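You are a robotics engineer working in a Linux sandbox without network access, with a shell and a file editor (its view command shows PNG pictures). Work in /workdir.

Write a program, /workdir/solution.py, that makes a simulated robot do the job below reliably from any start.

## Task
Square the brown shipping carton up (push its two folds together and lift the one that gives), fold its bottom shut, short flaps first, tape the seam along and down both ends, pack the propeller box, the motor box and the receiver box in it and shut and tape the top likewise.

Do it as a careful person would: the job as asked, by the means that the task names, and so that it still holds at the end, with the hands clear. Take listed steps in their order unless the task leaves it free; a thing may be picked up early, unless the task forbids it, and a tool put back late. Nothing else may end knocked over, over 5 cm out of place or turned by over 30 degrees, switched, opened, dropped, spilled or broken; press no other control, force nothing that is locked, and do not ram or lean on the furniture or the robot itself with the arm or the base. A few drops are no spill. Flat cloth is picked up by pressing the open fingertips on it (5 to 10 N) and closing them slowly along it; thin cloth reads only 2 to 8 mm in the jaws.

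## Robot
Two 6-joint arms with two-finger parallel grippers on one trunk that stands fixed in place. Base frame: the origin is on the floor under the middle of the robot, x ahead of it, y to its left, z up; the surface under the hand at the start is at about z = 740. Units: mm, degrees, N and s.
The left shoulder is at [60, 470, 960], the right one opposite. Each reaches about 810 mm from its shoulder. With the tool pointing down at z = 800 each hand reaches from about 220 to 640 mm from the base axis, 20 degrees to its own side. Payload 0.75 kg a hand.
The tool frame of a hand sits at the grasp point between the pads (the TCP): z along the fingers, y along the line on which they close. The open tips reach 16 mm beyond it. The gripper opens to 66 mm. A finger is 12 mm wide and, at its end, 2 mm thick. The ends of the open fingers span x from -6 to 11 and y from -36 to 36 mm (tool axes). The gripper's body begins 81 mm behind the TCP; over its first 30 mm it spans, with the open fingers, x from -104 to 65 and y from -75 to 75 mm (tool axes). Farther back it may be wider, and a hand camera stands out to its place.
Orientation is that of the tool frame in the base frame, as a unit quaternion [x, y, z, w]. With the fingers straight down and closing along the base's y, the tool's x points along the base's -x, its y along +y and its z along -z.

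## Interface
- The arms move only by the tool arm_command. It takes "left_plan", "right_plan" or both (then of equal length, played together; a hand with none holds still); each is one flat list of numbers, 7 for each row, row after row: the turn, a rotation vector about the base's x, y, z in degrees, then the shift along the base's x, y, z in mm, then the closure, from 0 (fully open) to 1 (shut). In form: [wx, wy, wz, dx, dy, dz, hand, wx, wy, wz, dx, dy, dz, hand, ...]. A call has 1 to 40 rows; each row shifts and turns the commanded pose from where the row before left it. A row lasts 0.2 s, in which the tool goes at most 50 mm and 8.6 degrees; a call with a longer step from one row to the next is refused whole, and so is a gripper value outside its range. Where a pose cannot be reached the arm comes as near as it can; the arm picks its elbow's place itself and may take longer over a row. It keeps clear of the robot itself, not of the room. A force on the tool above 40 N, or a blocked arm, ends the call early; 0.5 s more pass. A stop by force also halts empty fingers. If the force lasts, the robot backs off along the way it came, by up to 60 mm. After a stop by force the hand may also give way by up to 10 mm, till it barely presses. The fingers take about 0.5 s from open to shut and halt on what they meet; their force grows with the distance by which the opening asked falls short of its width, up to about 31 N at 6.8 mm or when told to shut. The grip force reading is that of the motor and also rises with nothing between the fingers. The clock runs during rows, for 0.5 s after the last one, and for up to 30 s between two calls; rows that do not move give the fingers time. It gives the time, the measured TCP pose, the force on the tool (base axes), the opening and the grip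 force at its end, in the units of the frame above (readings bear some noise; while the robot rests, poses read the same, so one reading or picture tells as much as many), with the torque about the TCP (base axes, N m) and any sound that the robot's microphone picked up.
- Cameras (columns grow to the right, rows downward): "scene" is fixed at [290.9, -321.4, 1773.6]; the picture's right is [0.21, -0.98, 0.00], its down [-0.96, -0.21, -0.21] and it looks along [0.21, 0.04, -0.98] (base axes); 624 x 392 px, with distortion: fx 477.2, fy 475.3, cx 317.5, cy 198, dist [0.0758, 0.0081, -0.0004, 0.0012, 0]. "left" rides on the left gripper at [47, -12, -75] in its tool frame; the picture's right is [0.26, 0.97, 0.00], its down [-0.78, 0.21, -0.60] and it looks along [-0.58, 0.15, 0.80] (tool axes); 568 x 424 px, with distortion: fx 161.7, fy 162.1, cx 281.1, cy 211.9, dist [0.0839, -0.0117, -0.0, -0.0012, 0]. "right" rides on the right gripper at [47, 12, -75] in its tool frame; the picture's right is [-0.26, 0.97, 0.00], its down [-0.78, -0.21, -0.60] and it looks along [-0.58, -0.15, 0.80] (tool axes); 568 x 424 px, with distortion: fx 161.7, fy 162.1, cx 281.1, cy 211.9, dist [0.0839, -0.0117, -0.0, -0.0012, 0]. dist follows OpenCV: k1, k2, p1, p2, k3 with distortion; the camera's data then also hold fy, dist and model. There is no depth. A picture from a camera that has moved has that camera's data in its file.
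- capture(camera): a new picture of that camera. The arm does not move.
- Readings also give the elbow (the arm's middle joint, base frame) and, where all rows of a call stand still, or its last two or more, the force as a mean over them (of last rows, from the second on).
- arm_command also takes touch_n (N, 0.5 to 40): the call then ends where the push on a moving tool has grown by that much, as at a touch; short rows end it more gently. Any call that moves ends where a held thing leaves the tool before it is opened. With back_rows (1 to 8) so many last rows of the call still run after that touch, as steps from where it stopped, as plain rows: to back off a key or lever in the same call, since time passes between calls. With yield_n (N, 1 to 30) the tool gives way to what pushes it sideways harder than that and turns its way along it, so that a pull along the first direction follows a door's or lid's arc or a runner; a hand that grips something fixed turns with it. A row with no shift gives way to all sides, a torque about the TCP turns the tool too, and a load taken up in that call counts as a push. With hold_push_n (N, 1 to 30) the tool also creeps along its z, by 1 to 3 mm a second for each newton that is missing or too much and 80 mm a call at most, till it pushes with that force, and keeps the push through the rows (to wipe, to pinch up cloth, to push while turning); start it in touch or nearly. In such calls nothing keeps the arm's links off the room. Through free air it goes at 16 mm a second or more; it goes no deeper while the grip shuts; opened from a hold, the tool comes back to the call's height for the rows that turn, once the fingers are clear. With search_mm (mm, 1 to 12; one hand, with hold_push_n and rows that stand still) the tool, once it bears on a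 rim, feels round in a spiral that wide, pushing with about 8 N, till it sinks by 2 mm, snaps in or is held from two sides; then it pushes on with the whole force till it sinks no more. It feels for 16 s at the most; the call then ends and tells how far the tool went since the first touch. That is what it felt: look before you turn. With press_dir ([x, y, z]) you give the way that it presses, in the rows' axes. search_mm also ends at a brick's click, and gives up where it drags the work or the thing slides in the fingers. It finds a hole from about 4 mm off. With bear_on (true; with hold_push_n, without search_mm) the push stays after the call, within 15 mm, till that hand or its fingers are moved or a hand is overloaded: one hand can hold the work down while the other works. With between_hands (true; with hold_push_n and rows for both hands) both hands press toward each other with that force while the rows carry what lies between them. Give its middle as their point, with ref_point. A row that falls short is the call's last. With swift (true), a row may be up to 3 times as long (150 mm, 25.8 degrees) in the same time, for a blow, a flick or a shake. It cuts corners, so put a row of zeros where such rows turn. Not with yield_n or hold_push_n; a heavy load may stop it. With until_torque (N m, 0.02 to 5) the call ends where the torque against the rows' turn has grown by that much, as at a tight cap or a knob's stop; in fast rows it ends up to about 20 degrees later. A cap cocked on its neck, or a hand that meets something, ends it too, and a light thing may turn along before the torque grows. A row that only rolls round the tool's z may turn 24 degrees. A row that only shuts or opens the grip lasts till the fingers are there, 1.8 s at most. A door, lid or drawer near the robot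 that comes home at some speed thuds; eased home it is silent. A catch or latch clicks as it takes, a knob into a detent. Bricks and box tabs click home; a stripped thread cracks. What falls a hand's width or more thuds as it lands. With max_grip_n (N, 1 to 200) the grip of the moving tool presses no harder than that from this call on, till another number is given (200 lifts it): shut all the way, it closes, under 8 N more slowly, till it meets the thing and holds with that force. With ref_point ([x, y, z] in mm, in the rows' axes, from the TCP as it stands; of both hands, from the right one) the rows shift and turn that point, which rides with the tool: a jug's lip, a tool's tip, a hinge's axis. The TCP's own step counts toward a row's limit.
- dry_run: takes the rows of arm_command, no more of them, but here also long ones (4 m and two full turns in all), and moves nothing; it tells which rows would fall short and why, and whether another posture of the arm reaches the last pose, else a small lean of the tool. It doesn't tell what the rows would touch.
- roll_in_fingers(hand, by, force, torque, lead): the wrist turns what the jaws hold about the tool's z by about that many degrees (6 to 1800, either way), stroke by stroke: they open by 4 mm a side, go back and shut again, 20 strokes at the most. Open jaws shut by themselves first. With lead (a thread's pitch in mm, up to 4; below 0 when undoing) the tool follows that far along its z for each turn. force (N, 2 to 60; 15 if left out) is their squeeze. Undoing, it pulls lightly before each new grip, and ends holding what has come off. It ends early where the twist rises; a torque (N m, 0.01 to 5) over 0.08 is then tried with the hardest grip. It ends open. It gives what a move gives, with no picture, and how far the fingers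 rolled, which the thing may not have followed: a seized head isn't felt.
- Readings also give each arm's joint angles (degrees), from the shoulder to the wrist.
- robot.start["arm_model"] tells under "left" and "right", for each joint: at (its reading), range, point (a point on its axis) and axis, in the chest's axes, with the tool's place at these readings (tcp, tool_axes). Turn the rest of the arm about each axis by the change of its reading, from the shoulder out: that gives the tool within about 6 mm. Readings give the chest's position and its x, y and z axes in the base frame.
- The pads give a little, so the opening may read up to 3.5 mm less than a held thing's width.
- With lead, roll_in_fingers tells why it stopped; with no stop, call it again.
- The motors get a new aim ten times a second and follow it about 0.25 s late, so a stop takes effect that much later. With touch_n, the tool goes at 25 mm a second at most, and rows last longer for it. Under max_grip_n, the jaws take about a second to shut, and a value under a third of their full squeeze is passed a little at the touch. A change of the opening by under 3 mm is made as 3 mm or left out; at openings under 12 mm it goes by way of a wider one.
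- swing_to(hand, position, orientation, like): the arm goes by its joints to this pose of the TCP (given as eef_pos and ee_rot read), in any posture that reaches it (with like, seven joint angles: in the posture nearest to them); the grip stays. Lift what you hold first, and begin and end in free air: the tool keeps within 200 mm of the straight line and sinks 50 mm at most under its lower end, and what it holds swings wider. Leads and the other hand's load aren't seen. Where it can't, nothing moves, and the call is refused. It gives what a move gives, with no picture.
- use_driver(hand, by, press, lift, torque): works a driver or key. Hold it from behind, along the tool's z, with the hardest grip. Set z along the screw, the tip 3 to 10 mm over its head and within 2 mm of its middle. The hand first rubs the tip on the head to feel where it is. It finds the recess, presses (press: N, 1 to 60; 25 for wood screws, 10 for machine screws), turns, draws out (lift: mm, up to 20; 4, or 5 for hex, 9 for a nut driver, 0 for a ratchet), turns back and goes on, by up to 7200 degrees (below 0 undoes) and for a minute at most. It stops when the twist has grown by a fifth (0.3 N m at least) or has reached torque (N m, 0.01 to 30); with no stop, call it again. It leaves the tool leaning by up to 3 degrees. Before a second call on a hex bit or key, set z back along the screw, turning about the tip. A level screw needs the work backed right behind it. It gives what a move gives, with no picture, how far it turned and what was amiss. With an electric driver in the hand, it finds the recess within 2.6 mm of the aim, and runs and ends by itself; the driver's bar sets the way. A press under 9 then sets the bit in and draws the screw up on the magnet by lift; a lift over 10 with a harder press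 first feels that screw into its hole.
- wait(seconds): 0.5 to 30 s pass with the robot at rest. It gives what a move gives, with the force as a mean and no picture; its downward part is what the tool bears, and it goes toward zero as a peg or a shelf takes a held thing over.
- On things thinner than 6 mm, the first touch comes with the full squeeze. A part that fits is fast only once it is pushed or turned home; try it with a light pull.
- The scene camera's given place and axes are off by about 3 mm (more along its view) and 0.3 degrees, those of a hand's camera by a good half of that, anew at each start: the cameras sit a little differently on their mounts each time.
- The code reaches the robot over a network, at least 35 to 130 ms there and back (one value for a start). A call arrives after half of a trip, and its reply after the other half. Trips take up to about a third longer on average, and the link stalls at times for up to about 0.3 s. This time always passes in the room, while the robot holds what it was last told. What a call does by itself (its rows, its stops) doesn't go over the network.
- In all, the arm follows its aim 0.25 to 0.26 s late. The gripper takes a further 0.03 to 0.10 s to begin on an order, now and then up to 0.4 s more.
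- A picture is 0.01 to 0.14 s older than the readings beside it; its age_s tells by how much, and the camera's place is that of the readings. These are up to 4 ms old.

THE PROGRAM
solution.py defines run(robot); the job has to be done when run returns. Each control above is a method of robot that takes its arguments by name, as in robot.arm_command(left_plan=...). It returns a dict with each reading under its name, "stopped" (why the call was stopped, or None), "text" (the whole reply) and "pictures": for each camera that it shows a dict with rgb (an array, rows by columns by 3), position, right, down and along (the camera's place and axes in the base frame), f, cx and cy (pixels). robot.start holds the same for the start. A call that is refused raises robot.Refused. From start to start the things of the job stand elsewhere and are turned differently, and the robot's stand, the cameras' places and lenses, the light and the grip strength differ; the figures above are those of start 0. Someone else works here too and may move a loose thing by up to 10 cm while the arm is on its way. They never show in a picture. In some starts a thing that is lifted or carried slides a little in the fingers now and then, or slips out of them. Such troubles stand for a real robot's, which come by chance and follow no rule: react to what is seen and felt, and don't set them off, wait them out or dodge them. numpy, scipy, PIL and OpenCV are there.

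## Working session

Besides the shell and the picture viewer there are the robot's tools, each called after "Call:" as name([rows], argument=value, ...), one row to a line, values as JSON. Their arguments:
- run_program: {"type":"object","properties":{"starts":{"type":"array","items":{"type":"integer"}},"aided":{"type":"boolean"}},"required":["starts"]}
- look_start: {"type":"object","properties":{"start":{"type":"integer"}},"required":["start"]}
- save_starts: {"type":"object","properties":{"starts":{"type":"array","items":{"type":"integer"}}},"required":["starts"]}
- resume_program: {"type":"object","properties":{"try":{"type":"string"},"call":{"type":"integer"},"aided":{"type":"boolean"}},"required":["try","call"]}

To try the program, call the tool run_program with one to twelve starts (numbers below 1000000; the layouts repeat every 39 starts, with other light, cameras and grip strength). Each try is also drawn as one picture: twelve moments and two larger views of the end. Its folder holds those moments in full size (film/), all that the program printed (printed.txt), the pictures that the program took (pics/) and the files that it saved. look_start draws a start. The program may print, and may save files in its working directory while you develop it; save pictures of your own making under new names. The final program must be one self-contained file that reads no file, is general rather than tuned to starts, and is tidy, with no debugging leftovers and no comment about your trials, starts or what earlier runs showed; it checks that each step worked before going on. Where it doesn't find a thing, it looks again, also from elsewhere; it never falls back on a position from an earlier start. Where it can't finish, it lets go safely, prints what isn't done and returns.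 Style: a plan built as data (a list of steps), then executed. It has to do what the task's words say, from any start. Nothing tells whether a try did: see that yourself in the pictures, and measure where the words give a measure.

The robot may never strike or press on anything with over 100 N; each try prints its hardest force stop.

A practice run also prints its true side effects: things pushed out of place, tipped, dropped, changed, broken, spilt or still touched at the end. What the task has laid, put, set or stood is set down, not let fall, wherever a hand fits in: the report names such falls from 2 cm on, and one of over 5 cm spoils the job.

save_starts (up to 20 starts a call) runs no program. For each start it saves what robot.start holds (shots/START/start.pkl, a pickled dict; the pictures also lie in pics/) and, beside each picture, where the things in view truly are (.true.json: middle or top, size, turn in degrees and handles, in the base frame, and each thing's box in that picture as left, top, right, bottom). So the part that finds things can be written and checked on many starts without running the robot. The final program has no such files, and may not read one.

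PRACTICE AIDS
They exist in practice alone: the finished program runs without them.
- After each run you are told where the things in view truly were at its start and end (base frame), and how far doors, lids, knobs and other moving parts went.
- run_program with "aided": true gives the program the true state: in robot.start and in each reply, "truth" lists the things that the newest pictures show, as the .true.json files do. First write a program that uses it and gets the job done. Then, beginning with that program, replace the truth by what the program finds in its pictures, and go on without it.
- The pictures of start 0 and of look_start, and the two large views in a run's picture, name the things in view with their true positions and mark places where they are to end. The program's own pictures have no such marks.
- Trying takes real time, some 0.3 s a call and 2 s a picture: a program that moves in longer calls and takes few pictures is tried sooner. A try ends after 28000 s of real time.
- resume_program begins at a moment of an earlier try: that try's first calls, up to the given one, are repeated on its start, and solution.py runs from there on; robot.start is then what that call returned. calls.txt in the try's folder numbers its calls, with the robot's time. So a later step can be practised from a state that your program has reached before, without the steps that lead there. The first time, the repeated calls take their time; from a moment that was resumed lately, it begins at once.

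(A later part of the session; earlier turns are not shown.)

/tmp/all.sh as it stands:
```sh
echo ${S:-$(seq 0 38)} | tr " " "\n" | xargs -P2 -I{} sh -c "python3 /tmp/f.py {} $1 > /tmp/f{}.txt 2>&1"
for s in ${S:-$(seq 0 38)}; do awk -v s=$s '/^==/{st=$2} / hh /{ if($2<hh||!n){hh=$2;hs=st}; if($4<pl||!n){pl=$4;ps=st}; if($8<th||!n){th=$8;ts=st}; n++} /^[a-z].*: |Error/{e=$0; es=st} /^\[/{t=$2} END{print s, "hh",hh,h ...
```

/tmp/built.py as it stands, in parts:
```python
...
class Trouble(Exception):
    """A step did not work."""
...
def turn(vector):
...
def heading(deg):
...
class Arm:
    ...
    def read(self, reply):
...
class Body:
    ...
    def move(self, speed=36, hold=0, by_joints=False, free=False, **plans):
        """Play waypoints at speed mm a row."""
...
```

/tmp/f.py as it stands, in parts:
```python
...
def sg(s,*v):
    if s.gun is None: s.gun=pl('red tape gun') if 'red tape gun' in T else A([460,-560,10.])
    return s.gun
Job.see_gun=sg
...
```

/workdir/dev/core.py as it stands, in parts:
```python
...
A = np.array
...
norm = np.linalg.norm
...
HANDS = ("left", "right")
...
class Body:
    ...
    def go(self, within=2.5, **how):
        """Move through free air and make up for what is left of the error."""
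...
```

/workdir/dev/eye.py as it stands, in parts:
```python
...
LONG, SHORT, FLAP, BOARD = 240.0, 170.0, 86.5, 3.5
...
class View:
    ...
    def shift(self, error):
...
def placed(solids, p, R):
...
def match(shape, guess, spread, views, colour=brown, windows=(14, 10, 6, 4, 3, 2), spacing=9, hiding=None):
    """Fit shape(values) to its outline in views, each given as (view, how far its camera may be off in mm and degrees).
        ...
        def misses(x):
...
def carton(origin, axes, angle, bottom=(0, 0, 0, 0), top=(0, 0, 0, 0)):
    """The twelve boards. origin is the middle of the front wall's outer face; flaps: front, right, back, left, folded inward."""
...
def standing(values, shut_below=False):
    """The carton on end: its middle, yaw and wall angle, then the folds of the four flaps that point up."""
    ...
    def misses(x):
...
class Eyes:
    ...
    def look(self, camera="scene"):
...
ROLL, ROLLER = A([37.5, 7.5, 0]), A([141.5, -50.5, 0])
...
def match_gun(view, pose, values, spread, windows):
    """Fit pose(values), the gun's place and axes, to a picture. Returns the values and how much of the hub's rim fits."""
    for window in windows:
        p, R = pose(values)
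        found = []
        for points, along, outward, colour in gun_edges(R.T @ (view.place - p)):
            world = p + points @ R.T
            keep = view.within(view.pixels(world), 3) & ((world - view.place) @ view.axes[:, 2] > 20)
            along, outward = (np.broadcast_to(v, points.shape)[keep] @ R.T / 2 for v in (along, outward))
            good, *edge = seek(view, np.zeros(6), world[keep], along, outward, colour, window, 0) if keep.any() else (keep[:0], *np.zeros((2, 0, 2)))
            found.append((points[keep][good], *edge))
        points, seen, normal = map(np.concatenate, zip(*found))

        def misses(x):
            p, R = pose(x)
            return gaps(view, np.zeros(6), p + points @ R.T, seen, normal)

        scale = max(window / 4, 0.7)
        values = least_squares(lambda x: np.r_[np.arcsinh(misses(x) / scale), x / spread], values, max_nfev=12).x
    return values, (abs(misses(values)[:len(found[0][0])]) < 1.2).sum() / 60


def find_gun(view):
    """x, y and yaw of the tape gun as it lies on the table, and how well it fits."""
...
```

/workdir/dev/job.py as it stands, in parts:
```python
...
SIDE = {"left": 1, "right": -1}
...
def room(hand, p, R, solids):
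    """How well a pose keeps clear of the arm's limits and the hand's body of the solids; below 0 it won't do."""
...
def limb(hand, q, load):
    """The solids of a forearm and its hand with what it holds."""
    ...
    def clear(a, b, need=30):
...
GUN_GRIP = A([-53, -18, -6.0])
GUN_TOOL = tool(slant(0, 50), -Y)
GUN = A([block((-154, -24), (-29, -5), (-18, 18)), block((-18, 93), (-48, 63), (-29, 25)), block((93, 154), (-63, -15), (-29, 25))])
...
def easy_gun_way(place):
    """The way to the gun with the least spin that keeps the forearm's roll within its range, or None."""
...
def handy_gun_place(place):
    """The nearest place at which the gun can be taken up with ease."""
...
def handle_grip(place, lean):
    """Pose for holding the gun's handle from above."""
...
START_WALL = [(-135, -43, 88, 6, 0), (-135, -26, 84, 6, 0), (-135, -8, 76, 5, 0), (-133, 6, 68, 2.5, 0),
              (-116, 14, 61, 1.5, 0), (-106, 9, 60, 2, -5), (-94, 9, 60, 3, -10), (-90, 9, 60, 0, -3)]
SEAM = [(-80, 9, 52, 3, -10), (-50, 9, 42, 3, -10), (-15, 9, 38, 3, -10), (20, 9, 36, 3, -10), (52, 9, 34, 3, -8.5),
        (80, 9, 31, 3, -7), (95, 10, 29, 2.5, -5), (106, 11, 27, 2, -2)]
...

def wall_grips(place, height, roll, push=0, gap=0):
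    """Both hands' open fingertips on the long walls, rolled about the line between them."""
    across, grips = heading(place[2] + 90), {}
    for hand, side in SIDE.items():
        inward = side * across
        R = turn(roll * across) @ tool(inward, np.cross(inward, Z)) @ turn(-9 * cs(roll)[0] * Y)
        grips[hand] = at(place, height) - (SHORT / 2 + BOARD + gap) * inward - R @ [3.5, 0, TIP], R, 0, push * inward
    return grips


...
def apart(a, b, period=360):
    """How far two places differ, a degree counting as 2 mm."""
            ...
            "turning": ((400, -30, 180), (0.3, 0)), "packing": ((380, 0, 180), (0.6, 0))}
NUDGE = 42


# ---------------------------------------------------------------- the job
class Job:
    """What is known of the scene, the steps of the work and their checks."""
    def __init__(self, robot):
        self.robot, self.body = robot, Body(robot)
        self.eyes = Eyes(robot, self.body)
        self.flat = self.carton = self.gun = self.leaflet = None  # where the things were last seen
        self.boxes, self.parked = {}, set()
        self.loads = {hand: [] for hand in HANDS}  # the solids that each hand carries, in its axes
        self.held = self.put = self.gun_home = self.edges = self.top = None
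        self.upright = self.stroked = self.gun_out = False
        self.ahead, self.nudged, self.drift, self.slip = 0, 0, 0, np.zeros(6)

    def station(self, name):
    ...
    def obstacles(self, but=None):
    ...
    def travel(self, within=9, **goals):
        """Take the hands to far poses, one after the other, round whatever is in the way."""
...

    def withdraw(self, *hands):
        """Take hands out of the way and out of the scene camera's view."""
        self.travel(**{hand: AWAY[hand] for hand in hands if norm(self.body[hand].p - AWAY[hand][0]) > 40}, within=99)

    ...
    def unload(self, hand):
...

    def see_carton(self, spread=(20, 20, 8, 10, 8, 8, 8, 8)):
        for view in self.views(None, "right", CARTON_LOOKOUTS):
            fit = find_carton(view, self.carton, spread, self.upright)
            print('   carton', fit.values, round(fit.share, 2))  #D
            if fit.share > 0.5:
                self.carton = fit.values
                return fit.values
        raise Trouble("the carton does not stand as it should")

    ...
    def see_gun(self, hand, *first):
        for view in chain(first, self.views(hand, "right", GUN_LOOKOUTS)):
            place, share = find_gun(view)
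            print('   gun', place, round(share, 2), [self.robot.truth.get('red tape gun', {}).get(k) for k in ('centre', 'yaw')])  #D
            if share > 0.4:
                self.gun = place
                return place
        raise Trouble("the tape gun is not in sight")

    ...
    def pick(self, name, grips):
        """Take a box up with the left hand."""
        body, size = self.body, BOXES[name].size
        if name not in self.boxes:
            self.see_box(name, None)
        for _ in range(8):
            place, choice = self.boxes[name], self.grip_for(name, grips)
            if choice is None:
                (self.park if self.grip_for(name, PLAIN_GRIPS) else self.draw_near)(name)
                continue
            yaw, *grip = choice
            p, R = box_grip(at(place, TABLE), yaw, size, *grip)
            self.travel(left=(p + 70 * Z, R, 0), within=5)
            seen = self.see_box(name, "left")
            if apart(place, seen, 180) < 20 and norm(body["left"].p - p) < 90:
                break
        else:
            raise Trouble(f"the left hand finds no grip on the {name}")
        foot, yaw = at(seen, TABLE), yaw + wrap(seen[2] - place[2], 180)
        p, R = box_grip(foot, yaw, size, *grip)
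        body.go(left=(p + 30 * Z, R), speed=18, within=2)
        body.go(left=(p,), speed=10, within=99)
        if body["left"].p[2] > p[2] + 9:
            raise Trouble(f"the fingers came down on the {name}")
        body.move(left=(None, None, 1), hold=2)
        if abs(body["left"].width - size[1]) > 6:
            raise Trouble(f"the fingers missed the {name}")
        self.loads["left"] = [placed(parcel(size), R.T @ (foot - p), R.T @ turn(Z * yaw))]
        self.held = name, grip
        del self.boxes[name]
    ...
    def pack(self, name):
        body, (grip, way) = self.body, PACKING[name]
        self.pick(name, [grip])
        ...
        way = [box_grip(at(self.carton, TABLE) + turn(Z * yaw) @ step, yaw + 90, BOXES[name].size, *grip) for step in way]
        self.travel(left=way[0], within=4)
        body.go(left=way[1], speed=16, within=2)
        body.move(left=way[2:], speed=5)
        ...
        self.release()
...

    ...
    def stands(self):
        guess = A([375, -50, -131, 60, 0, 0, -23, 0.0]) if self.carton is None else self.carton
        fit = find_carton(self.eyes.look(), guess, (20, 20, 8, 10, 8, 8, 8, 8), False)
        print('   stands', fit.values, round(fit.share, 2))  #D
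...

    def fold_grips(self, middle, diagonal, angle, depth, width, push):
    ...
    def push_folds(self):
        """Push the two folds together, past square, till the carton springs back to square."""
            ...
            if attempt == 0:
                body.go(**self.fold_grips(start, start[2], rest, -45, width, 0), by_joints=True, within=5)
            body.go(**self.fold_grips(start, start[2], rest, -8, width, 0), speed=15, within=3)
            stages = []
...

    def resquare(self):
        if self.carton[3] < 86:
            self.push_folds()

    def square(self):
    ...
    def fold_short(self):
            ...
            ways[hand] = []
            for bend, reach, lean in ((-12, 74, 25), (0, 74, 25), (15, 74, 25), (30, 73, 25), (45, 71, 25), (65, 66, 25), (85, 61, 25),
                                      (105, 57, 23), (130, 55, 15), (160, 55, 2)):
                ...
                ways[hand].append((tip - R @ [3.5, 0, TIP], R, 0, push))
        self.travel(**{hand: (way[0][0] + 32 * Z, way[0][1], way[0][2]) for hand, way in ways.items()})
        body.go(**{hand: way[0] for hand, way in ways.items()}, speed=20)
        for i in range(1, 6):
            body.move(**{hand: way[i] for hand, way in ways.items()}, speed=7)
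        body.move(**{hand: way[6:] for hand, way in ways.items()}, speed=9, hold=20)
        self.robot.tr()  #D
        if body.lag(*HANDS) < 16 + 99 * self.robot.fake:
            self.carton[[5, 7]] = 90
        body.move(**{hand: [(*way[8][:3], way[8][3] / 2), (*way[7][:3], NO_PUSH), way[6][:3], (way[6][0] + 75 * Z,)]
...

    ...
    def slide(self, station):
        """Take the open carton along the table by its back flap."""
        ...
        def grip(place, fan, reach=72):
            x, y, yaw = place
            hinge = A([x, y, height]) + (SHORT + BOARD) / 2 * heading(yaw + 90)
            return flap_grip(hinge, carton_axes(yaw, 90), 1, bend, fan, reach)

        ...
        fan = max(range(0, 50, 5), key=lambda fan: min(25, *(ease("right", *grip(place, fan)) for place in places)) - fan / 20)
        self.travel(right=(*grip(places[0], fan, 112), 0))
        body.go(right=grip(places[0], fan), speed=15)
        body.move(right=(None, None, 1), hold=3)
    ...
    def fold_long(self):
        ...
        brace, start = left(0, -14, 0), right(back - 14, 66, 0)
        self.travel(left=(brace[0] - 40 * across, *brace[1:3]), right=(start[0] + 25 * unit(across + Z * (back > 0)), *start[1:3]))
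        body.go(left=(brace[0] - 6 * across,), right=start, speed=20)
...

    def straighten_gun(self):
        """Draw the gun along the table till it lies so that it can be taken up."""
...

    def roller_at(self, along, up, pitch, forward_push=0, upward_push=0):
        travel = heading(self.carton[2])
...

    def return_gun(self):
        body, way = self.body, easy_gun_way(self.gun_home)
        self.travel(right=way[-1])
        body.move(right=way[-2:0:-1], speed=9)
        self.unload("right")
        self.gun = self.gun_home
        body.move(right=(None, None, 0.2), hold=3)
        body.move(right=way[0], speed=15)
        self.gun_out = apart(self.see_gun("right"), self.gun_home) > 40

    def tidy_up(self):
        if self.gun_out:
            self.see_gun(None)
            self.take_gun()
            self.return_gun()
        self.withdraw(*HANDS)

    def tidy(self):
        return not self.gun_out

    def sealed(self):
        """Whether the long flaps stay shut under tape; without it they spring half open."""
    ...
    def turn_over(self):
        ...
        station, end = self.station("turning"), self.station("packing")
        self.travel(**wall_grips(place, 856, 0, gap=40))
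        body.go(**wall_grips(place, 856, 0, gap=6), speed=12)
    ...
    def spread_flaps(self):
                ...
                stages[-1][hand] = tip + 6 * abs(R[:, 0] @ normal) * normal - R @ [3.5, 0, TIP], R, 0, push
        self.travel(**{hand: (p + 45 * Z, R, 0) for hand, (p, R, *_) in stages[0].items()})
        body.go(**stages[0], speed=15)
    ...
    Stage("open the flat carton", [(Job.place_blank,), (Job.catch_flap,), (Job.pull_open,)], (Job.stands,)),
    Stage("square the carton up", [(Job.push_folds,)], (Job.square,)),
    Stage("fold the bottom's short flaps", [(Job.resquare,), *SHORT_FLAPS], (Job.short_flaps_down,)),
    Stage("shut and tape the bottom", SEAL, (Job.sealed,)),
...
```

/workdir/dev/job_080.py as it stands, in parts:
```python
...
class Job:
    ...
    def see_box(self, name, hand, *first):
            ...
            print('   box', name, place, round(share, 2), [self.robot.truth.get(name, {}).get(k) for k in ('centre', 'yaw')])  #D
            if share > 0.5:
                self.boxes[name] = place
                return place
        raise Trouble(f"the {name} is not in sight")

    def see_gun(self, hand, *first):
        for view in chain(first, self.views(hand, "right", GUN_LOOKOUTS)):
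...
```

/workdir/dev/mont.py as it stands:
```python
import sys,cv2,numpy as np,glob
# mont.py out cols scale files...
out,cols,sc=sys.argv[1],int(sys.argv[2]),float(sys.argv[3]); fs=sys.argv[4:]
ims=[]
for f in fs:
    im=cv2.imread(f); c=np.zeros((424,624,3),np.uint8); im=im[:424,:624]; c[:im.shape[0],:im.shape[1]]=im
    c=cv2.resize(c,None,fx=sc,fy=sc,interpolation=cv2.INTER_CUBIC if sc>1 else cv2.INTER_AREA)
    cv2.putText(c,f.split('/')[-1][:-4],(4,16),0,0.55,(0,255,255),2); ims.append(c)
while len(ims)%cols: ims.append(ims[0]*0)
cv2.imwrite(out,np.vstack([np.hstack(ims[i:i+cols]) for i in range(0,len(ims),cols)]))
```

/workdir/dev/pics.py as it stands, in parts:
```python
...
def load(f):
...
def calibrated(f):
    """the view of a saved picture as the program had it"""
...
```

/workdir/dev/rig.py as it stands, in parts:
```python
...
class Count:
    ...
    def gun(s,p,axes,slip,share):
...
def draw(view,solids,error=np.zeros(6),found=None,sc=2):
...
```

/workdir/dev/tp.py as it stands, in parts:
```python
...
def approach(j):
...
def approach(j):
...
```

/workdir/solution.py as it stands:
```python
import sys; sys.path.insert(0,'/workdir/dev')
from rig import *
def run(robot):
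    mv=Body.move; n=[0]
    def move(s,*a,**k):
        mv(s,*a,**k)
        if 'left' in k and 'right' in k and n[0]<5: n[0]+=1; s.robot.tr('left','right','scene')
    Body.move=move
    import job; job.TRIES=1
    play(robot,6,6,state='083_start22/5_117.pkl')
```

View /workdir/v/m.png

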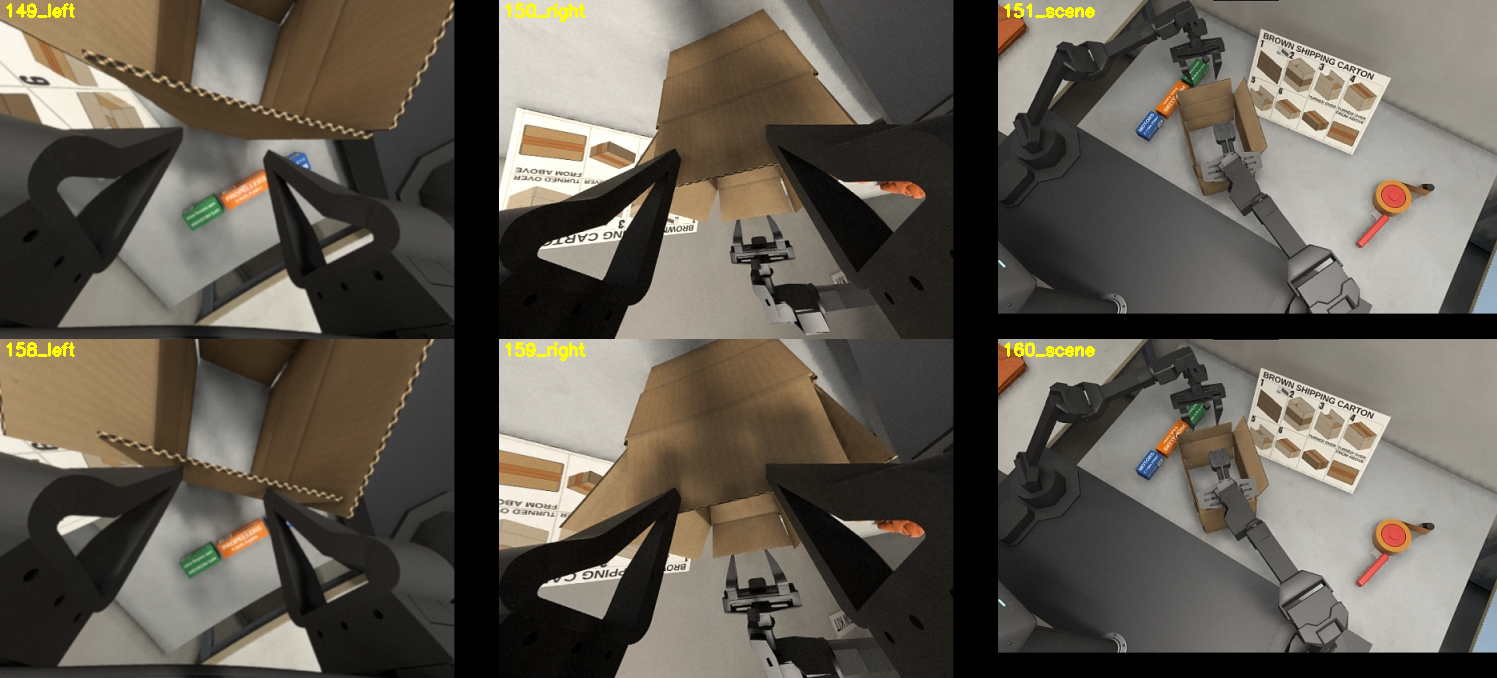

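```bash
cd /workdir; cp runs/083_start22/0_18.pkl runs/084_start22/; cat > /tmp/e.py <<'E'
import sys; sys.path.insert(0,'/workdir/dev')
from pics import *
yaw=-132; c=A([292,77,0])+86.75*heading(yaw+90); vals=A([*c[:2],yaw,91,0,0,-24,0.]); print(vals)
for f in ('149_left','150_right','151_scene'):
    v=calibrated(f'/workdir/runs/084_start22/pics/{f}.png')
    fit=match(lambda x:standing(x),vals,[0]*8,[(v,10,1.5)],windows=(30,22,14,8,5,3,2))
    print(f,fit.share.round(2),fit.errors)
    cv2.imwrite(f'/tmp/{f}.png',draw(v,standing(vals),sc=1))
E
python3 /tmp/e.py; python3 dev/mont.py v/m.png 2 1.1 /tmp/149_left.png /tmp/150_right.png
```

```text
[ 356.5   19.  -132.    91.     0.     0.   -24.     0. ]
149_left 0.81 [[  1.3 -10.5  -0.4   0.1  -0.1   0.1]]
150_right 0.74 [[ 11.1 -13.2   2.5   0.6   0.6  -0.4]]
151_scene 0.65 [[ 2.7 -0.4  0.9 -0.5 -0.1  0.2]]
```

View /workdir/v/m.png

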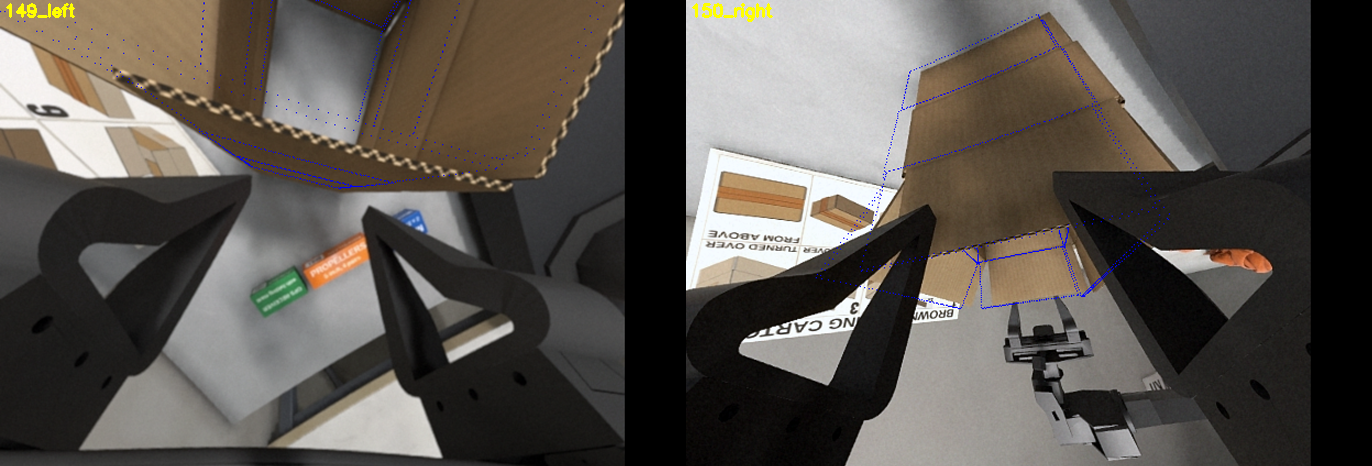

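```bash
cd /workdir; cat > /tmp/mv.py <<'E'
import glob,re,numpy as np
for d in sorted(glob.glob('/workdir/runs/08[123]*')):
    last={}; out=[]; step=''; held=set()
    for l in open(d+'/log.txt'):
        if l.startswith('=='): step=l[3:].strip()
        m=re.match(r'   (box (\w+)|gun|blank).*\[+(-?\d+)\.0, (-?\d+)\.0, (\d+)\.0\]',l)
        if m:
            k=m[2] or m[1]; p=np.array([int(m[3]),int(m[4])])
            if k in last and np.linalg.norm(p-last[k][0])>25 and not (k!='gun' and k!='blank' and p[1]>255 and step=='table_clear') and not (k=='blank' and step=='place_blank' and last[k][1]=='place_blank'): out.append(f'{k} {last[k][0]}->{p} in {step}')
            last[k]=p,step
    print(d[-11:],out)
E
python3 /tmp/mv.py | cut -c1-250
```

```text
081_start12 []
081_start14 []
081_start23 ['motor [343 157]->[412 134] in table_clear', 'receiver [540  30]->[456 106] in clear_table', 'receiver [567 294]->[408  27] in pack receiver box']
/081_start3 ['receiver [566 296]->[402  28] in pack receiver box']
081_start31 ['receiver [575 290]->[407  25] in pack receiver box']
/081_start9 ['receiver [546 287]->[406  28] in pack receiver box']
/082_start0 ['motor [435 -39]->[369  50] in clear_table', 'receiver [573 -38]->[493  41] in clear_table', 'receiver [493  41]->[415 117] in clear_table']
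082_start19 ['receiver [631  69]->[586 137] in clear_table', 'motor [459 288]->[547 282] in pack motor box']
/082_start2 []
082_start22 []
082_start27 ['receiver [652 129]->[573 144] in clear_table']
082_start34 []
082_start36 ['motor [520  51]->[421  80] in clear_table']
082_start38 ['propeller [473 -43]->[406  42] in clear_table']
/082_start5 ['propeller [382   4]->[393  80] in table_clear']
/082_start7 ['gun [ 450 -526]->[ 467 -491] in take_gun']
/083_start0 ['motor [435 -39]->[369  50] in clear_table', 'receiver [573 -38]->[495  41] in clear_table', 'receiver [495  41]->[414 116] in clear_table']
/083_start1 []
/083_start2 ['gun [ 460 -583]->[ 465 -609] in take_gun']
083_start22 []
083_start36 ['motor [520  51]->[420  79] in clear_table', 'propeller [655 156]->[582 133] in clear_table']
083_start38 ['propeller [473 -43]->[407  42] in clear_table', 'receiver [576 -28]->[497  49] in clear_table']
/083_start4 ['motor [606  73]->[520 137] in clear_table', 'gun [ 567 -528]->[ 561 -502] in return_gun']
/083_start6 []
/083_start7 []
/083_start8 []
```

```bash
cd /workdir; grep -E "^   gun|^== (take|return|tidy_up)" runs/083_start4/log.txt | cut -c1-110; echo; awk '/^#### 14/{n++} n>=1' runs/083_start7/log.txt | grep -E "^   gun|^== (take|return|tidy_up)|^shut|thud" | cut -c1-140;  grep -m2 "^   gun" runs/083_start7/log.txt; awk '/^#### 14/{n++} n>=1' runs/083_start7/log.txt | grep -A16 -m1 "== take_gun" | sed -E 's/ r\[[^]]*\]//g; s/ +/ /g' | cut -c1-120
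```

```text
   gun [ 568.3 -528.8  -13.6] 1.0 [[567.0, -528.0, 769.0], -14.0]
== take_gun
   gun [ 571.5 -525.6  -12.7] 0.88 [[567.0, -528.0, 769.0], -14.0]
== return_gun
   gun [ 566.1 -499.6   14.3] 0.8 [[561.0, -502.0, 769.0], 13.0]
== take_gun
   gun [ 565.8 -499.6   14. ] 0.82 [[561.0, -502.0, 769.0], 13.0]
== return_gun
   gun [ 566.2 -502.    12.8] 0.68 [[561.0, -504.0, 769.0], 11.0]
== tidy_up
   gun [ 564.1 -502.9   12.8] 1.0 [[561.0, -504.0, 769.0], 11.0]
   gun [ 565.8 -501.9   12.7] 0.77 [[561.0, -504.0, 769.0], 11.0]
   gun [ 569.  -506.3   12. ] 0.78 [[564.0, -509.0, 769.0], 10.0]
== tidy_up
   gun [ 566.7 -507.5   11.8] 1.0 [[564.0, -509.0, 769.0], 10.0]
   gun [ 568.5 -506.6   11.7] 0.73 [[564.0, -509.0, 769.0], 10.0]
   gun [ 567.6 -502.8   13.5] 0.73 [[563.0, -505.0, 769.0], 12.0]
== tidy_up
   gun [ 565.8 -503.8   13.2] 1.0 [[563.0, -505.0, 769.0], 12.0]
   gun [ 567.2 -502.5   13.3] 0.87 [[563.0, -505.0, 769.0], 12.0]
   gun [ 567.9 -504.7   13.6] 0.72 [[563.0, -507.0, 769.0], 12.0]
== tidy_up
   gun [ 565.6 -505.9   13.4] 1.0 [[563.0, -507.0, 769.0], 12.0]
   gun [ 567.  -505.    13.4] 0.78 [[563.0, -507.0, 769.0], 12.0]
   gun [ 568.  -503.6   12.8] 0.77 [[564.0, -506.0, 769.0], 11.0]

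== take_gun
   gun [ 457.  -507.4    5.5] 0.25 [[454.0, -510.0, 769.0], 4.0]
   gun [ 455.9 -510.8    4.5] 1.0 [[454.0, -510.0, 769.0], 4.0]
   gun [ 457.3 -507.4    5.5] 0.32 [[454.0, -510.0, 769.0], 4.0]
   gun [ 455.9 -510.9    4.7] 1.0 [[454.0, -510.0, 769.0], 4.0]
   gun [ 457.6 -506.7    5.8] 0.38 [[454.0, -510.0, 769.0], 4.0]
   gun [ 455.9 -510.8    4.6] 1.0 [[454.0, -510.0, 769.0], 4.0]
   gun [ 456.8 -507.3    5.5] 0.37 [[454.0, -510.0, 769.0], 4.0]
   gun [ 455.9 -510.9    4.6] 1.0 [[454.0, -510.0, 769.0], 4.0]
   gun [ 457.5 -506.4    5.7] 0.28 [[454.0, -510.0, 769.0], 4.0]
   gun [ 455.9 -510.8    4.6] 1.0 [[454.0, -510.0, 769.0], 4.0]
   gun [ 457.7 -507.3    5.6] 0.37 [[454.0, -510.0, 769.0], 4.0]
   gun [ 455.9 -510.8    4.5] 1.0 [[454.0, -510.0, 769.0], 4.0]
shut and tape the top: the right hand finds no grip on the tape gun
== take_gun
   gun [ 458.1 -506.8    5.7] 0.37 [[454.0, -510.0, 769.0], 4.0]
   gun [ 456.  -510.9    4.7] 1.0 [[454.0, -510.0, 769.0], 4.0]
   gun [ 456.9 -507.2    5.5] 0.32 [[454.0, -510.0, 769.0], 4.0]
   gun [ 455.9 -510.8    4.5] 1.0 [[454.0, -510.0, 769.0], 4.0]
   gun [ 457.1 -507.6    5.6] 0.33 [[454.0, -510.0, 769.0], 4.0]
   gun [ 455.9 -510.8    4.6] 1.0 [[454.0, -510.0, 769.0], 4.0]
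   gun [ 456.6 -507.7    5.6] 0.47 [[454.0, -510.0, 769.0], 4.0]
shut and tape the top: stopped in row 8 (right hand): the held thing left the tool; the commanded pose is now the measured one
== take_gun
   gun [ 456.7 -513.5    7.8] 0.28 [[454.0, -515.0, 769.0], 6.0]
   gun [ 455.8 -516.5    6.7] 1.0 [[454.0, -515.0, 769.0], 6.0]
   gun [ 457.7 -513.     8. ] 0.32 [[454.0, -515.0, 769.0], 6.0]
   gun [ 455.9 -516.6    6.8] 1.0 [[454.0, -515.0, 769.0], 6.0]
   gun [ 456.4 -512.9    7.8] 0.28 [[454.0, -515.0, 769.0], 6.0]
   gun [ 455.8 -516.6    6.8] 1.0 [[454.0, -515.0, 769.0], 6.0]
   gun [ 457.6 -513.2    8. ] 0.32 [[454.0, -515.0, 769.0], 6.0]
   gun [ 455.8 -516.5    6.8] 1.0 [[454.0, -515.0, 769.0], 6.0]
   gun [ 456.7 -513.1    7.7] 0.32 [[454.0, -515.0, 769.0], 6.0]
   gun [ 455.8 -516.5    6.8] 1.0 [[454.0, -515.0, 769.0], 6.0]
   gun [ 457.4 -513.4    7.9] 0.32 [[454.0, -515.0, 769.0], 6.0]
   gun [ 455.8 -516.5    6.7] 1.0 [[454.0, -515.0, 769.0], 6.0]
shut and tape the top: the right hand finds no grip on the tape gun
== take_gun
   gun [ 457.6 -513.     7.6] 0.33 [[454.0, -515.0, 769.0], 6.0]
   gun [ 455.9 -516.5    6.7] 1.0 [[454.0, -515.0, 769.0], 6.0]
   gun [ 457.1 -513.3    8.1] 0.35 [[454.0, -515.0, 769.0], 6.0]
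   gun [ 455.8 -516.6    6.8] 1.0 [[454.0, -515.0, 769.0], 6.0]
   gun [ 456.9 -513.1    7.7] 0.32 [[454.0, -515.0, 769.0], 6.0]
   gun [ 455.8 -516.4    6.7] 1.0 [[454.0, -515.0, 769.0], 6.0]
   gun [ 456.6 -513.8    7.4] 0.28 [[454.0, -515.0, 769.0], 6.0]
   gun [ 455.9 -516.5    6.8] 1.0 [[454.0, -515.0, 769.0], 6.0]
   gun [ 456.9 -513.3    7.7] 0.32 [[454.0, -515.0, 769.0], 6.0]
   gun [ 455.8 -516.6    6.8] 1.0 [[454.0, -515.0, 769.0], 6.0]
   gun [ 456.9 -513.6    8. ] 0.42 [[454.0, -515.0, 769.0], 6.0]
== return_gun
   gun [ 454.6 -504.4    5.6] 0.33 [[450.0, -507.0, 769.0], 5.0]
   gun [ 452.3 -507.8    5.1] 1.0 [[450.0, -507.0, 769.0], 5.0]
== tidy_up
   gun [ 450.1 -526.1  -11.5] 1.0 [[450.0, -526.0, 769.0], -12.0]
   gun [ 453.8 -522.9  -10.5] 0.45 [[450.0, -526.0, 769.0], -12.0]
== take_gun
[376 719s] R p[381 -535 848] e[-4 -1 -4] F[2 -1 2] w66
[377 720s] R p[385 -534 852] e[-1 -1 0] F[1 0 -2] w66
 gun [ 457. -507.4 5.5] 0.25 [[454.0, -510.0, 769.0], 4.0]
[379 727s] R p[238 -438 1053] e[-2 2 3] F[1 0 -5] w66
 gun [ 455.9 -510.8 4.5] 1.0 [[454.0, -510.0, 769.0], 4.0]
[381 735s] R p[382 -536 848] e[-4 -3 -4] F[1 -1 3] w66
[382 736s] R p[385 -536 852] e[-1 -2 0] F[0 0 -3] w66
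 gun [ 457.3 -507.4 5.5] 0.32 [[454.0, -510.0, 769.0], 4.0]
[384 743s] R p[239 -439 1053] e[-1 1 3] F[1 0 -6] w66
 gun [ 455.9 -510.9 4.7] 1.0 [[454.0, -510.0, 769.0], 4.0]
[386 751s] R p[383 -535 849] e[-2 -1 -3] F[1 -2 2] w66
 gun [ 457.6 -506.7 5.8] 0.38 [[454.0, -510.0, 769.0], 4.0]
[388 758s] R p[241 -441 1052] e[1 -1 2] F[0 0 -4] w66
 gun [ 455.9 -510.8 4.6] 1.0 [[454.0, -510.0, 769.0], 4.0]
[390 765s] R p[381 -534 849] e[-4 0 -3] F[0 0 1] w66
[391 766s] R p[383 -534 850] e[-3 -1 -2] F[2 1 -3] w66
```

```bash
cd /workdir; ls runs/083_start7/pics | grep right.png | awk -F_ '$1>405 && $1<430' | tr '\n' ' '; f=$(ls runs/083_start7/pics/*right.png | awk -F/ '{split($4,a,"_"); if(a[1]>410) print}' | head -1); echo $f; python3 dev/mont.py v/m.png 1 1.2 $f
```

```text
414_right.png 419_right.png 423_right.png 428_right.png runs/083_start7/pics/414_right.png
```

View /workdir/v/m.png

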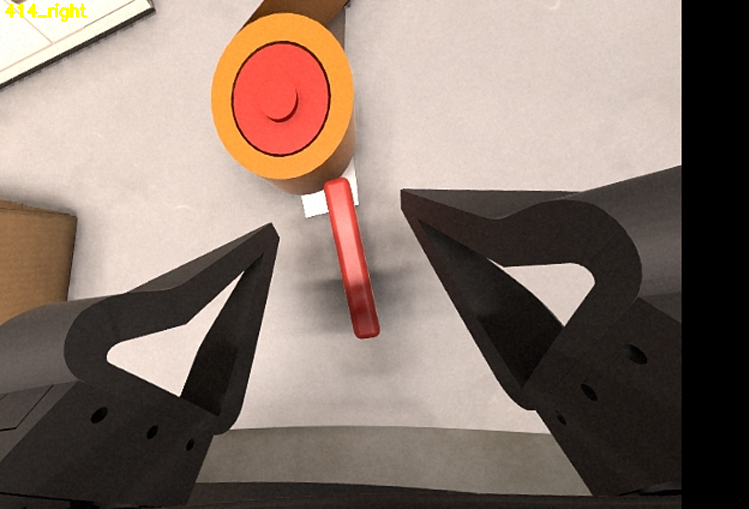

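```bash
cd /workdir; python3 - <<'E'
p='dev/eye.py'; t=open(p).read()
def rep(a,b):
    global t
    assert t.count(a)==1,(t.count(a),a)
    t=t.replace(a,b)
rep('''Returns the values and how much of the hub's rim fits."""''','''Returns the values and how well its edges fit."""''')
rep('''    return values, (abs(misses(values)[:len(found[0][0])]) < 1.2).sum() / 60
''','''    return values, (abs(misses(values)) < 2.5).sum() / 120
''')
open(p,'w').write(t)
E
cat > /tmp/gt.py <<'E'
import sys; sys.path.insert(0,'/workdir/dev')
from pics import *
import os
for s in (7,4,6,38):
    d=f'/workdir/runs/083_start{s}'; out=[]; held=[]
    for f in sorted(glob.glob(d+'/pics/*_right.png'))[::2][:45]:
        if '/000_' in f: continue
        v=calibrated(f); tj=f[:-4]+'.true.json'
        job=pickle.load(open(glob.glob(d+'/0_*.pkl')[0],'rb')); place,axes=job.eyes.mounts['right']; R=v.axes@axes.T; p=v.place-R@place
        def pose(slip):
            ax=R@(turn(slip[3:])@GUN_TOOL).T; return p-ax@(GUN_GRIP+slip[:3]),ax
        sl,sh=match_gun(v,pose,np.zeros(6),A([8,1.5,6,4,10,5.0]),(40,25,12,6,3,2))
        g,s2=find_gun(v)
        out.append('%s:%.2f/%.2f'%(f[-13:-10],s2,sh))
    print(s,' '.join(out))
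E
python3 /tmp/gt.py
```

```text
7 010:0.00/0.07 017:0.00/0.21 026:1.18/0.01 199:0.22/0.68 206:0.00/0.71 211:0.00/0.93 215:0.14/0.79 219:0.12/0.75 224:0.07/0.78 229:0.11/0.94 233:0.00/0.87 237:0.00/0.92 241:0.12/0.77 245:0.00/0.72 249:0.00/0.68 254:0.12/0.69 265:1.15/0.42 414:1.18/0.08 423:1.18/1.14 432:1.18/1.14 462:1.18/1.12 471:1.16/1.13 506:1.18/0.12 515:1.19/0.12 524:1.18/0.10 558:1.17/0.07 567:1.19/0.11 577:1.18/0.12 587:0.23/0.72 595:0.00/0.62 599:0.00/0.72 603:0.12/0.68 607:0.00/0.67 612:0.01/0.70 616:0.00/0.72 620:0.00/0.72 625:0.00/0.69 629:0.00/0.70 633:0.00/0.65 637:0.00/0.62 641:0.00/0.60 660:0.00/0.11
4 010:0.00/0.13 017:0.00/0.05 025:1.14/0.00 200:0.00/0.50 208:0.07/0.62 213:0.10/0.61 217:0.00/0.56 221:0.00/0.57 226:0.00/0.57 230:0.00/0.56 235:0.00/0.52 239:0.00/0.54 243:0.00/0.42 247:0.00/0.46 251:0.00/0.43 255:0.06/0.46 274:0.00/0.14 412:0.00/0.67 420:0.12/0.68 424:0.12/0.65 429:0.06/0.67 433:0.12/0.65 438:0.12/0.68 442:0.00/0.66 446:0.00/0.67 450:0.00/0.66 454:0.00/0.62 458:0.12/0.60 462:0.04/0.57 466:0.02/0.62 484:0.00/0.03 493:0.00/0.62 502:1.19/0.12 512:1.18/0.10 521:0.00/0.64 530:1.18/0.12 540:1.19/0.15
6 010:0.00/0.07 017:0.00/0.07 025:1.20/0.01 196:0.03/0.57 205:0.00/0.64 210:0.09/0.64 214:0.07/0.59 218:0.07/0.59 223:0.00/0.58 228:0.21/0.60 232:0.00/0.61 236:0.00/0.58 240:0.00/0.38 244:0.00/0.37 248:0.00/0.37 253:0.00/0.37 257:0.00/0.38 296:1.19/0.14 306:0.00/0.60 313:0.00/0.59 317:0.09/0.59 321:0.07/0.55 325:0.07/0.55 331:0.00/0.62 335:0.00/0.60 339:0.00/0.27 343:0.00/0.51 347:0.00/0.25 351:0.00/0.32 355:0.00/0.32 394:1.20/0.13 404:0.15/0.66 411:0.00/0.58 415:0.07/0.58 419:0.06/0.57 423:0.07/0.56 428:0.19/0.60 432:0.00/0.25 436:0.00/0.22 440:0.00/0.23 445:0.00/0.30 449:0.00/0.29 453:0.00/0.26 457:0.12/0.33
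38 010:0.00/0.12 017:0.00/0.09 024:1.10/0.00 228:1.12/0.57 241:0.18/0.70 247:0.12/0.68 252:0.10/0.62 256:0.09/0.61 260:0.09/0.60 265:0.00/0.63 269:0.08/0.61 274:0.08/0.61 278:0.07/0.58 282:0.00/0.54 286:0.00/0.53 290:0.07/0.56 294:0.00/0.59 334:1.11/0.14 346:0.17/0.72 352:0.12/0.68 356:0.10/0.62 360:0.09/0.66 364:0.09/0.63 369:0.09/0.65 374:0.12/0.62 378:0.12/0.64 382:0.08/0.58 386:0.00/0.56 390:0.00/0.57 394:0.28/0.56 398:0.00/0.64 417:0.00/0.08 558:0.00/0.60 566:0.03/0.78 570:0.00/0.80 574:0.12/0.69 578:0.27/0.71 584:0.12/0.72 588:0.00/0.74 592:0.00/0.73 596:0.03/0.70 600:0.12/0.68 604:0.03/0.72 608:0.04/0.67
```

```bash
cd /workdir; cp dev/job.py dev/job_083.py; python3 - <<'E'
p='dev/eye.py'; t=open(p).read()
def rep(a,b):
    global t
    assert t.count(a)==1,(t.count(a),a)
    t=t.replace(a,b)
rep('''.sum() / 120
''','''.sum() / 140
''')
open(p,'w').write(t)
p='dev/job.py'; t=open(p).read()
a=t.index('SEAM = [('); b=t.index('def wall_grips')
t=t[:a]+'''SEAM = [(-80, 9, 52, 3, -8), (-50, 9, 42, 3, -7.5), (-15, 9, 38, 3, -7.5), (20, 9, 36, 3, -7.5), (52, 9, 34, 3, -7.5),
        (80, 9, 31, 3, -6.5), (95, 10, 29, 2.5, -5), (106, 11, 27, 2, -2)]
CORNER = [(124, 9, 25, 0, -2), (137, 0, 23, -1, -1), (130, -10, 22, -5.5, -1)]
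WIDE_CORNER = [(150, -2, 23, 0, 0), (147, -14, 22, 0, -1), (130, -14, 22, -5.5, -1)]
END_WALL = [(127, -24, 22, -7, -1), (127, -38, 22, -7, -1)]
CUT = [(129, -37, 34, -7, 0), (134, -37, 45, -7, 0), (138, -37, 56, -7, 0), (143, -37, 68, -6, 0)]


'''+t[b:]
rep('(-94, 9, 60, 3, -10)','(-94, 9, 60, 3, -8.5)')
rep('''        self.upright = self.stroked = self.gun_out = False
''','''        self.upright = self.stroked = self.handled = False
''')
rep('''            if share > 0.4:
                self.gun = place
                return place
''','''            if share > 0.5:
                if self.gun is None or (not self.handled and apart(place, self.gun) > 40):
                    self.gun_home = place
                self.gun, self.handled = place, False
                return place
''')
a=t.index('    def straighten_gun(self):'); b=t.index('    def roller_at(')
t=t[:a]+'''    def drag_gun(self, goal):
        """Draw the gun along the table by its handle."""
        body, place, solids = self.body, self.gun, self.obstacles()
        lean = max(range(0, 35, 5), key=lambda lean: min(12, *(room("right", *handle_grip(end, lean), solids) for end in (place, goal))))
        p, R = handle_grip(place, lean)
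        self.travel(right=(p + 80 * Z, R, 0), within=5)
        if apart(place, self.see_gun("right")) < 20:
            way = [handle_grip(step, lean) for step in np.linspace(self.gun, goal, 5)]
            self.travel(right=(way[0][0] + 70 * Z, way[0][1], 0), within=3)
            self.handled = True
            body.go(right=way[0], speed=12, within=4)
            body.move(right=(None, None, 1), hold=4)
            body.move(right=way[1:], speed=8)
            body.move(right=(None, None, 0), hold=3)
            body.move(right=body.shift("right", 80 * Z), speed=15)
            self.gun = goal
            self.see_gun("right")

    def take_gun(self):
        body, arm = self.body, self.body["right"]
        for _ in range(6):
            place, way = self.gun, easy_gun_way(self.gun)
            if way is None:
                self.drag_gun(handy_gun_place(place))
                continue
            self.travel(right=(*way[0], 0), within=5)
            if apart(place, self.see_gun("right")) < 20 and easy_gun_way(self.gun):
                break
        else:
            raise Trouble("the right hand finds no grip on the tape gun")
        way = easy_gun_way(self.gun)
        self.travel(right=(*way[0], 0), within=2.5)
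        self.handled = True
        body.go(right=way[1], speed=12)
        body.move(right=(None, None, 1), hold=4)
        if not 17 < arm.width < 30:
            raise Trouble("the fingers missed the gun's handle")
        arm.weight, arm.point = (-GUN_TOOL.T @ GUN_GRIP, 6 * Z), GUN_TOOL.T @ (ROLLER - GUN_GRIP)
        self.loads["right"], self.slip = [placed(GUN, -GUN_TOOL.T @ GUN_GRIP, GUN_TOOL.T)], np.zeros(6)
        body.move(right=way[2:], speed=9)
        self.feel_gun()

    def feel_gun(self):
        """See how the gun sits in the fingers. Returns where its roller is."""
        arm, view = self.body["right"], self.eyes.look("right")

        def pose(slip):
            axes = arm.R @ (turn(slip[3:]) @ GUN_TOOL).T
            return arm.p - axes @ (GUN_GRIP + slip[:3]), axes

        slip, share = max((match_gun(view, pose, guess, A([8, 1.5, 6, 4, 10, 5.0]), (40, 25, 12, 6, 3, 2))
                           for guess in (self.slip, self.slip * [1, 1, 1, 0, 1, 0])), key=lambda fit: fit[1])
        if share > 0.15:
            self.slip = slip
        p, axes = pose(self.slip)
        self.robot.gun(p, axes, slip, share)  #D
        return p + axes @ ROLLER

'''+t[b:]
a=t.index('    def return_gun(self):'); b=t.index('    def sealed(')
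t=t[:a]+'''    def return_gun(self):
        body, place = self.body, self.gun_home if easy_gun_way(self.gun_home) else handy_gun_place(self.gun_home)
        way = easy_gun_way(place)
        self.travel(right=way[-1])
        body.move(right=way[-2:0:-1], speed=9)
        self.unload("right")
        self.gun = place
        body.move(right=(None, None, 0.2), hold=3)
        body.move(right=way[0], speed=15)
        self.see_gun("right")

    def tidy_up(self):
        if not self.tidy():
            self.drag_gun(self.gun_home)

    def tidy(self):
        """Whether the gun lies as it was found. This leaves the hands clear."""
        off = self.see_gun(None) - self.gun_home
        return norm(off[:2]) < 25 and abs(off[2]) < 16

'''+t[b:]
rep('''    def withdraw(self, *hands):''','''    def approach(self, within=9, **goals):
        """Take the hands to the carton, and make sure that it is still there when they arrive."""
        place = self.carton
        self.travel(within, **goals)
        arms = np.concatenate([limb(hand, self.body[hand].q, self.loads[hand]) for hand in HANDS])
        fit = match(lambda values: standing(values, self.upright), place, CARTON_DOUBT, [(self.eyes.look(), 0, 0)],
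                    windows=(20, 14, 10, 6, 4, 3, 2), hiding=arms)
        print('    glimpse', fit.values[:4] - place[:4], round(fit.share, 2))  #D
        if fit.share < 0.5 + 0 * self.robot.fake or apart(fit.values, place) > 14:
            self.withdraw(*goals)
            if apart(self.see_carton(), place) > 12:
                raise Trouble("the carton has been moved")
            self.travel(within, **goals)

    def withdraw(self, *hands):'''.replace(' + 0 * self.robot.fake',''))
rep('''NUDGE = 42
''','''NUDGE = 42
CARTON_DOUBT = (20, 20, 8, 10, 8, 8, 8, 8)
''')
t=t.replace('(20, 20, 8, 10, 8, 8, 8, 8), False','CARTON_DOUBT, False').replace('spread=(20, 20, 8, 10, 8, 8, 8, 8)','spread=CARTON_DOUBT')
rep('''        self.travel(left=way[0], within=4)
''','''        self.approach(left=way[0], within=4)
''')
rep('''                body.go(**self.fold_grips(start, start[2], rest, -45, width, 0), by_joints=True, within=5)
''','''                self.approach(**self.fold_grips(start, start[2], rest, -45, width, 0), within=5)
''')
rep('''    def resquare(self):
        if self.carton[3] < 86:
            self.push_folds()
''','''    def square_up(self):
        if self.carton[3] < 86:
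            if apart(self.carton, self.station("short flaps")) > 125:
                self.slide("short flaps")
            self.push_folds()
''')
rep('[(Job.push_folds,)]','[(Job.square_up,)]'); rep('(Job.resquare,)','(Job.square_up,)')
rep('''((-12, 74, 25), (0, 74, 25), (15, 74, 25), (30, 73, 25), (45, 71, 25), (65, 66, 25), (85, 61, 25),''',
    '''((-12, 69, 25), (0, 69, 25), (15, 69, 25), (30, 69, 25), (45, 68, 25), (65, 65, 25), (85, 61, 25),''')
rep('''        self.travel(**{hand: (way[0][0] + 32 * Z, way[0][1], way[0][2]) for hand, way in ways.items()})
''','''        self.approach(**{hand: (way[0][0] + 37 * Z, way[0][1], way[0][2]) for hand, way in ways.items()})
''')
rep('''            body.move(**{hand: way[i] for hand, way in ways.items()}, speed=7)
''','''            body.move(**{hand: way[i] for hand, way in ways.items()}, speed=7)
            ahead = [side * heading(yaw) @ (body[hand].p - ways[hand][i][0]) for hand, side in SIDE.items()]
            if i == 3 and max(self.carton[[5, 7]]) < 15 and max(ahead) > 6 + 99 * self.robot.fake:
                raise Trouble("a hand does not bear on its flap")
''')
rep('''            hinge = A([x, y, height]) + (SHORT + BOARD) / 2 * heading(yaw + 90)
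''','''            hinge = A([x, y, height]) + (SHORT + BOARD) / 2 * heading(yaw + self.carton[3])
''')
rep('''        self.travel(right=(*grip(places[0], fan, 112), 0))
''','''        self.approach(right=(*grip(places[0], fan, 112), 0))
''')
rep('''        self.travel(left=(brace[0] - 40 * across,''','''        self.approach(left=(brace[0] - 40 * across,''')
rep('''        self.travel(**wall_grips(place, 856, 0, gap=40))''','''        self.approach(**wall_grips(place, 856, 0, gap=40))''')
rep('''        self.travel(**{hand: (p + 45 * Z, R, 0) for''','''        self.approach(**{hand: (p + 45 * Z, R, 0) for''')
rep('''            if apart(place, seen, 180) < 20 and norm(body["left"].p - p) < 90:
                break
''','''            if apart(place, seen, 180) < 20 and (norm(body["left"].p - p) < 90 or attempt > 3):
                break
''')
rep('''        for _ in range(8):
            place, choice''','''        for attempt in range(8):
            place, choice''')
rep('''        body.go(left=(p + 30 * Z, R), speed=18, within=2)
''','''        if norm(body["left"].p - p) > 110:
            self.travel(left=(p + 70 * Z, R, 0))
        body.go(left=(p + 30 * Z, R), speed=18, within=2)
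''')
open(p,'w').write(t)
E
sed -i 's/^job.match_gun=.*/job.match_gun=lambda v,p,x,*a:(x,1); job.match=lambda sh,g,*a,**k:Fit(g,1,0,0)/; s/^    return s.gun$/    s.gun_home=s.gun; return s.gun/' /tmp/f.py; S="22 36 14 0" sh /tmp/all.sh; tail -4 /tmp/f22.txt
```

```text
22 hh 12 catch_flap plat 4 catch_flap leaf -32 make_room 770s]  
36 hh 7 pull_open plat 14 tape leaf 114 tape 782s]  
14 hh 11 pull_open plat -27 return_gun leaf 55 tape 757s]  
0 hh 7 pull_open plat 14 tape leaf 35 return_gun 807s]  
#### 15 put the tape gun back and clear the hands
== tidy_up
== tidy
ALL DONE
```

```bash
cd /workdir; cp dev/sol_dev.py solution.py; cat solution.py
```

```text
import sys; sys.path.insert(0,'/workdir/dev')
from rig import *
def run(robot): play(robot)
```

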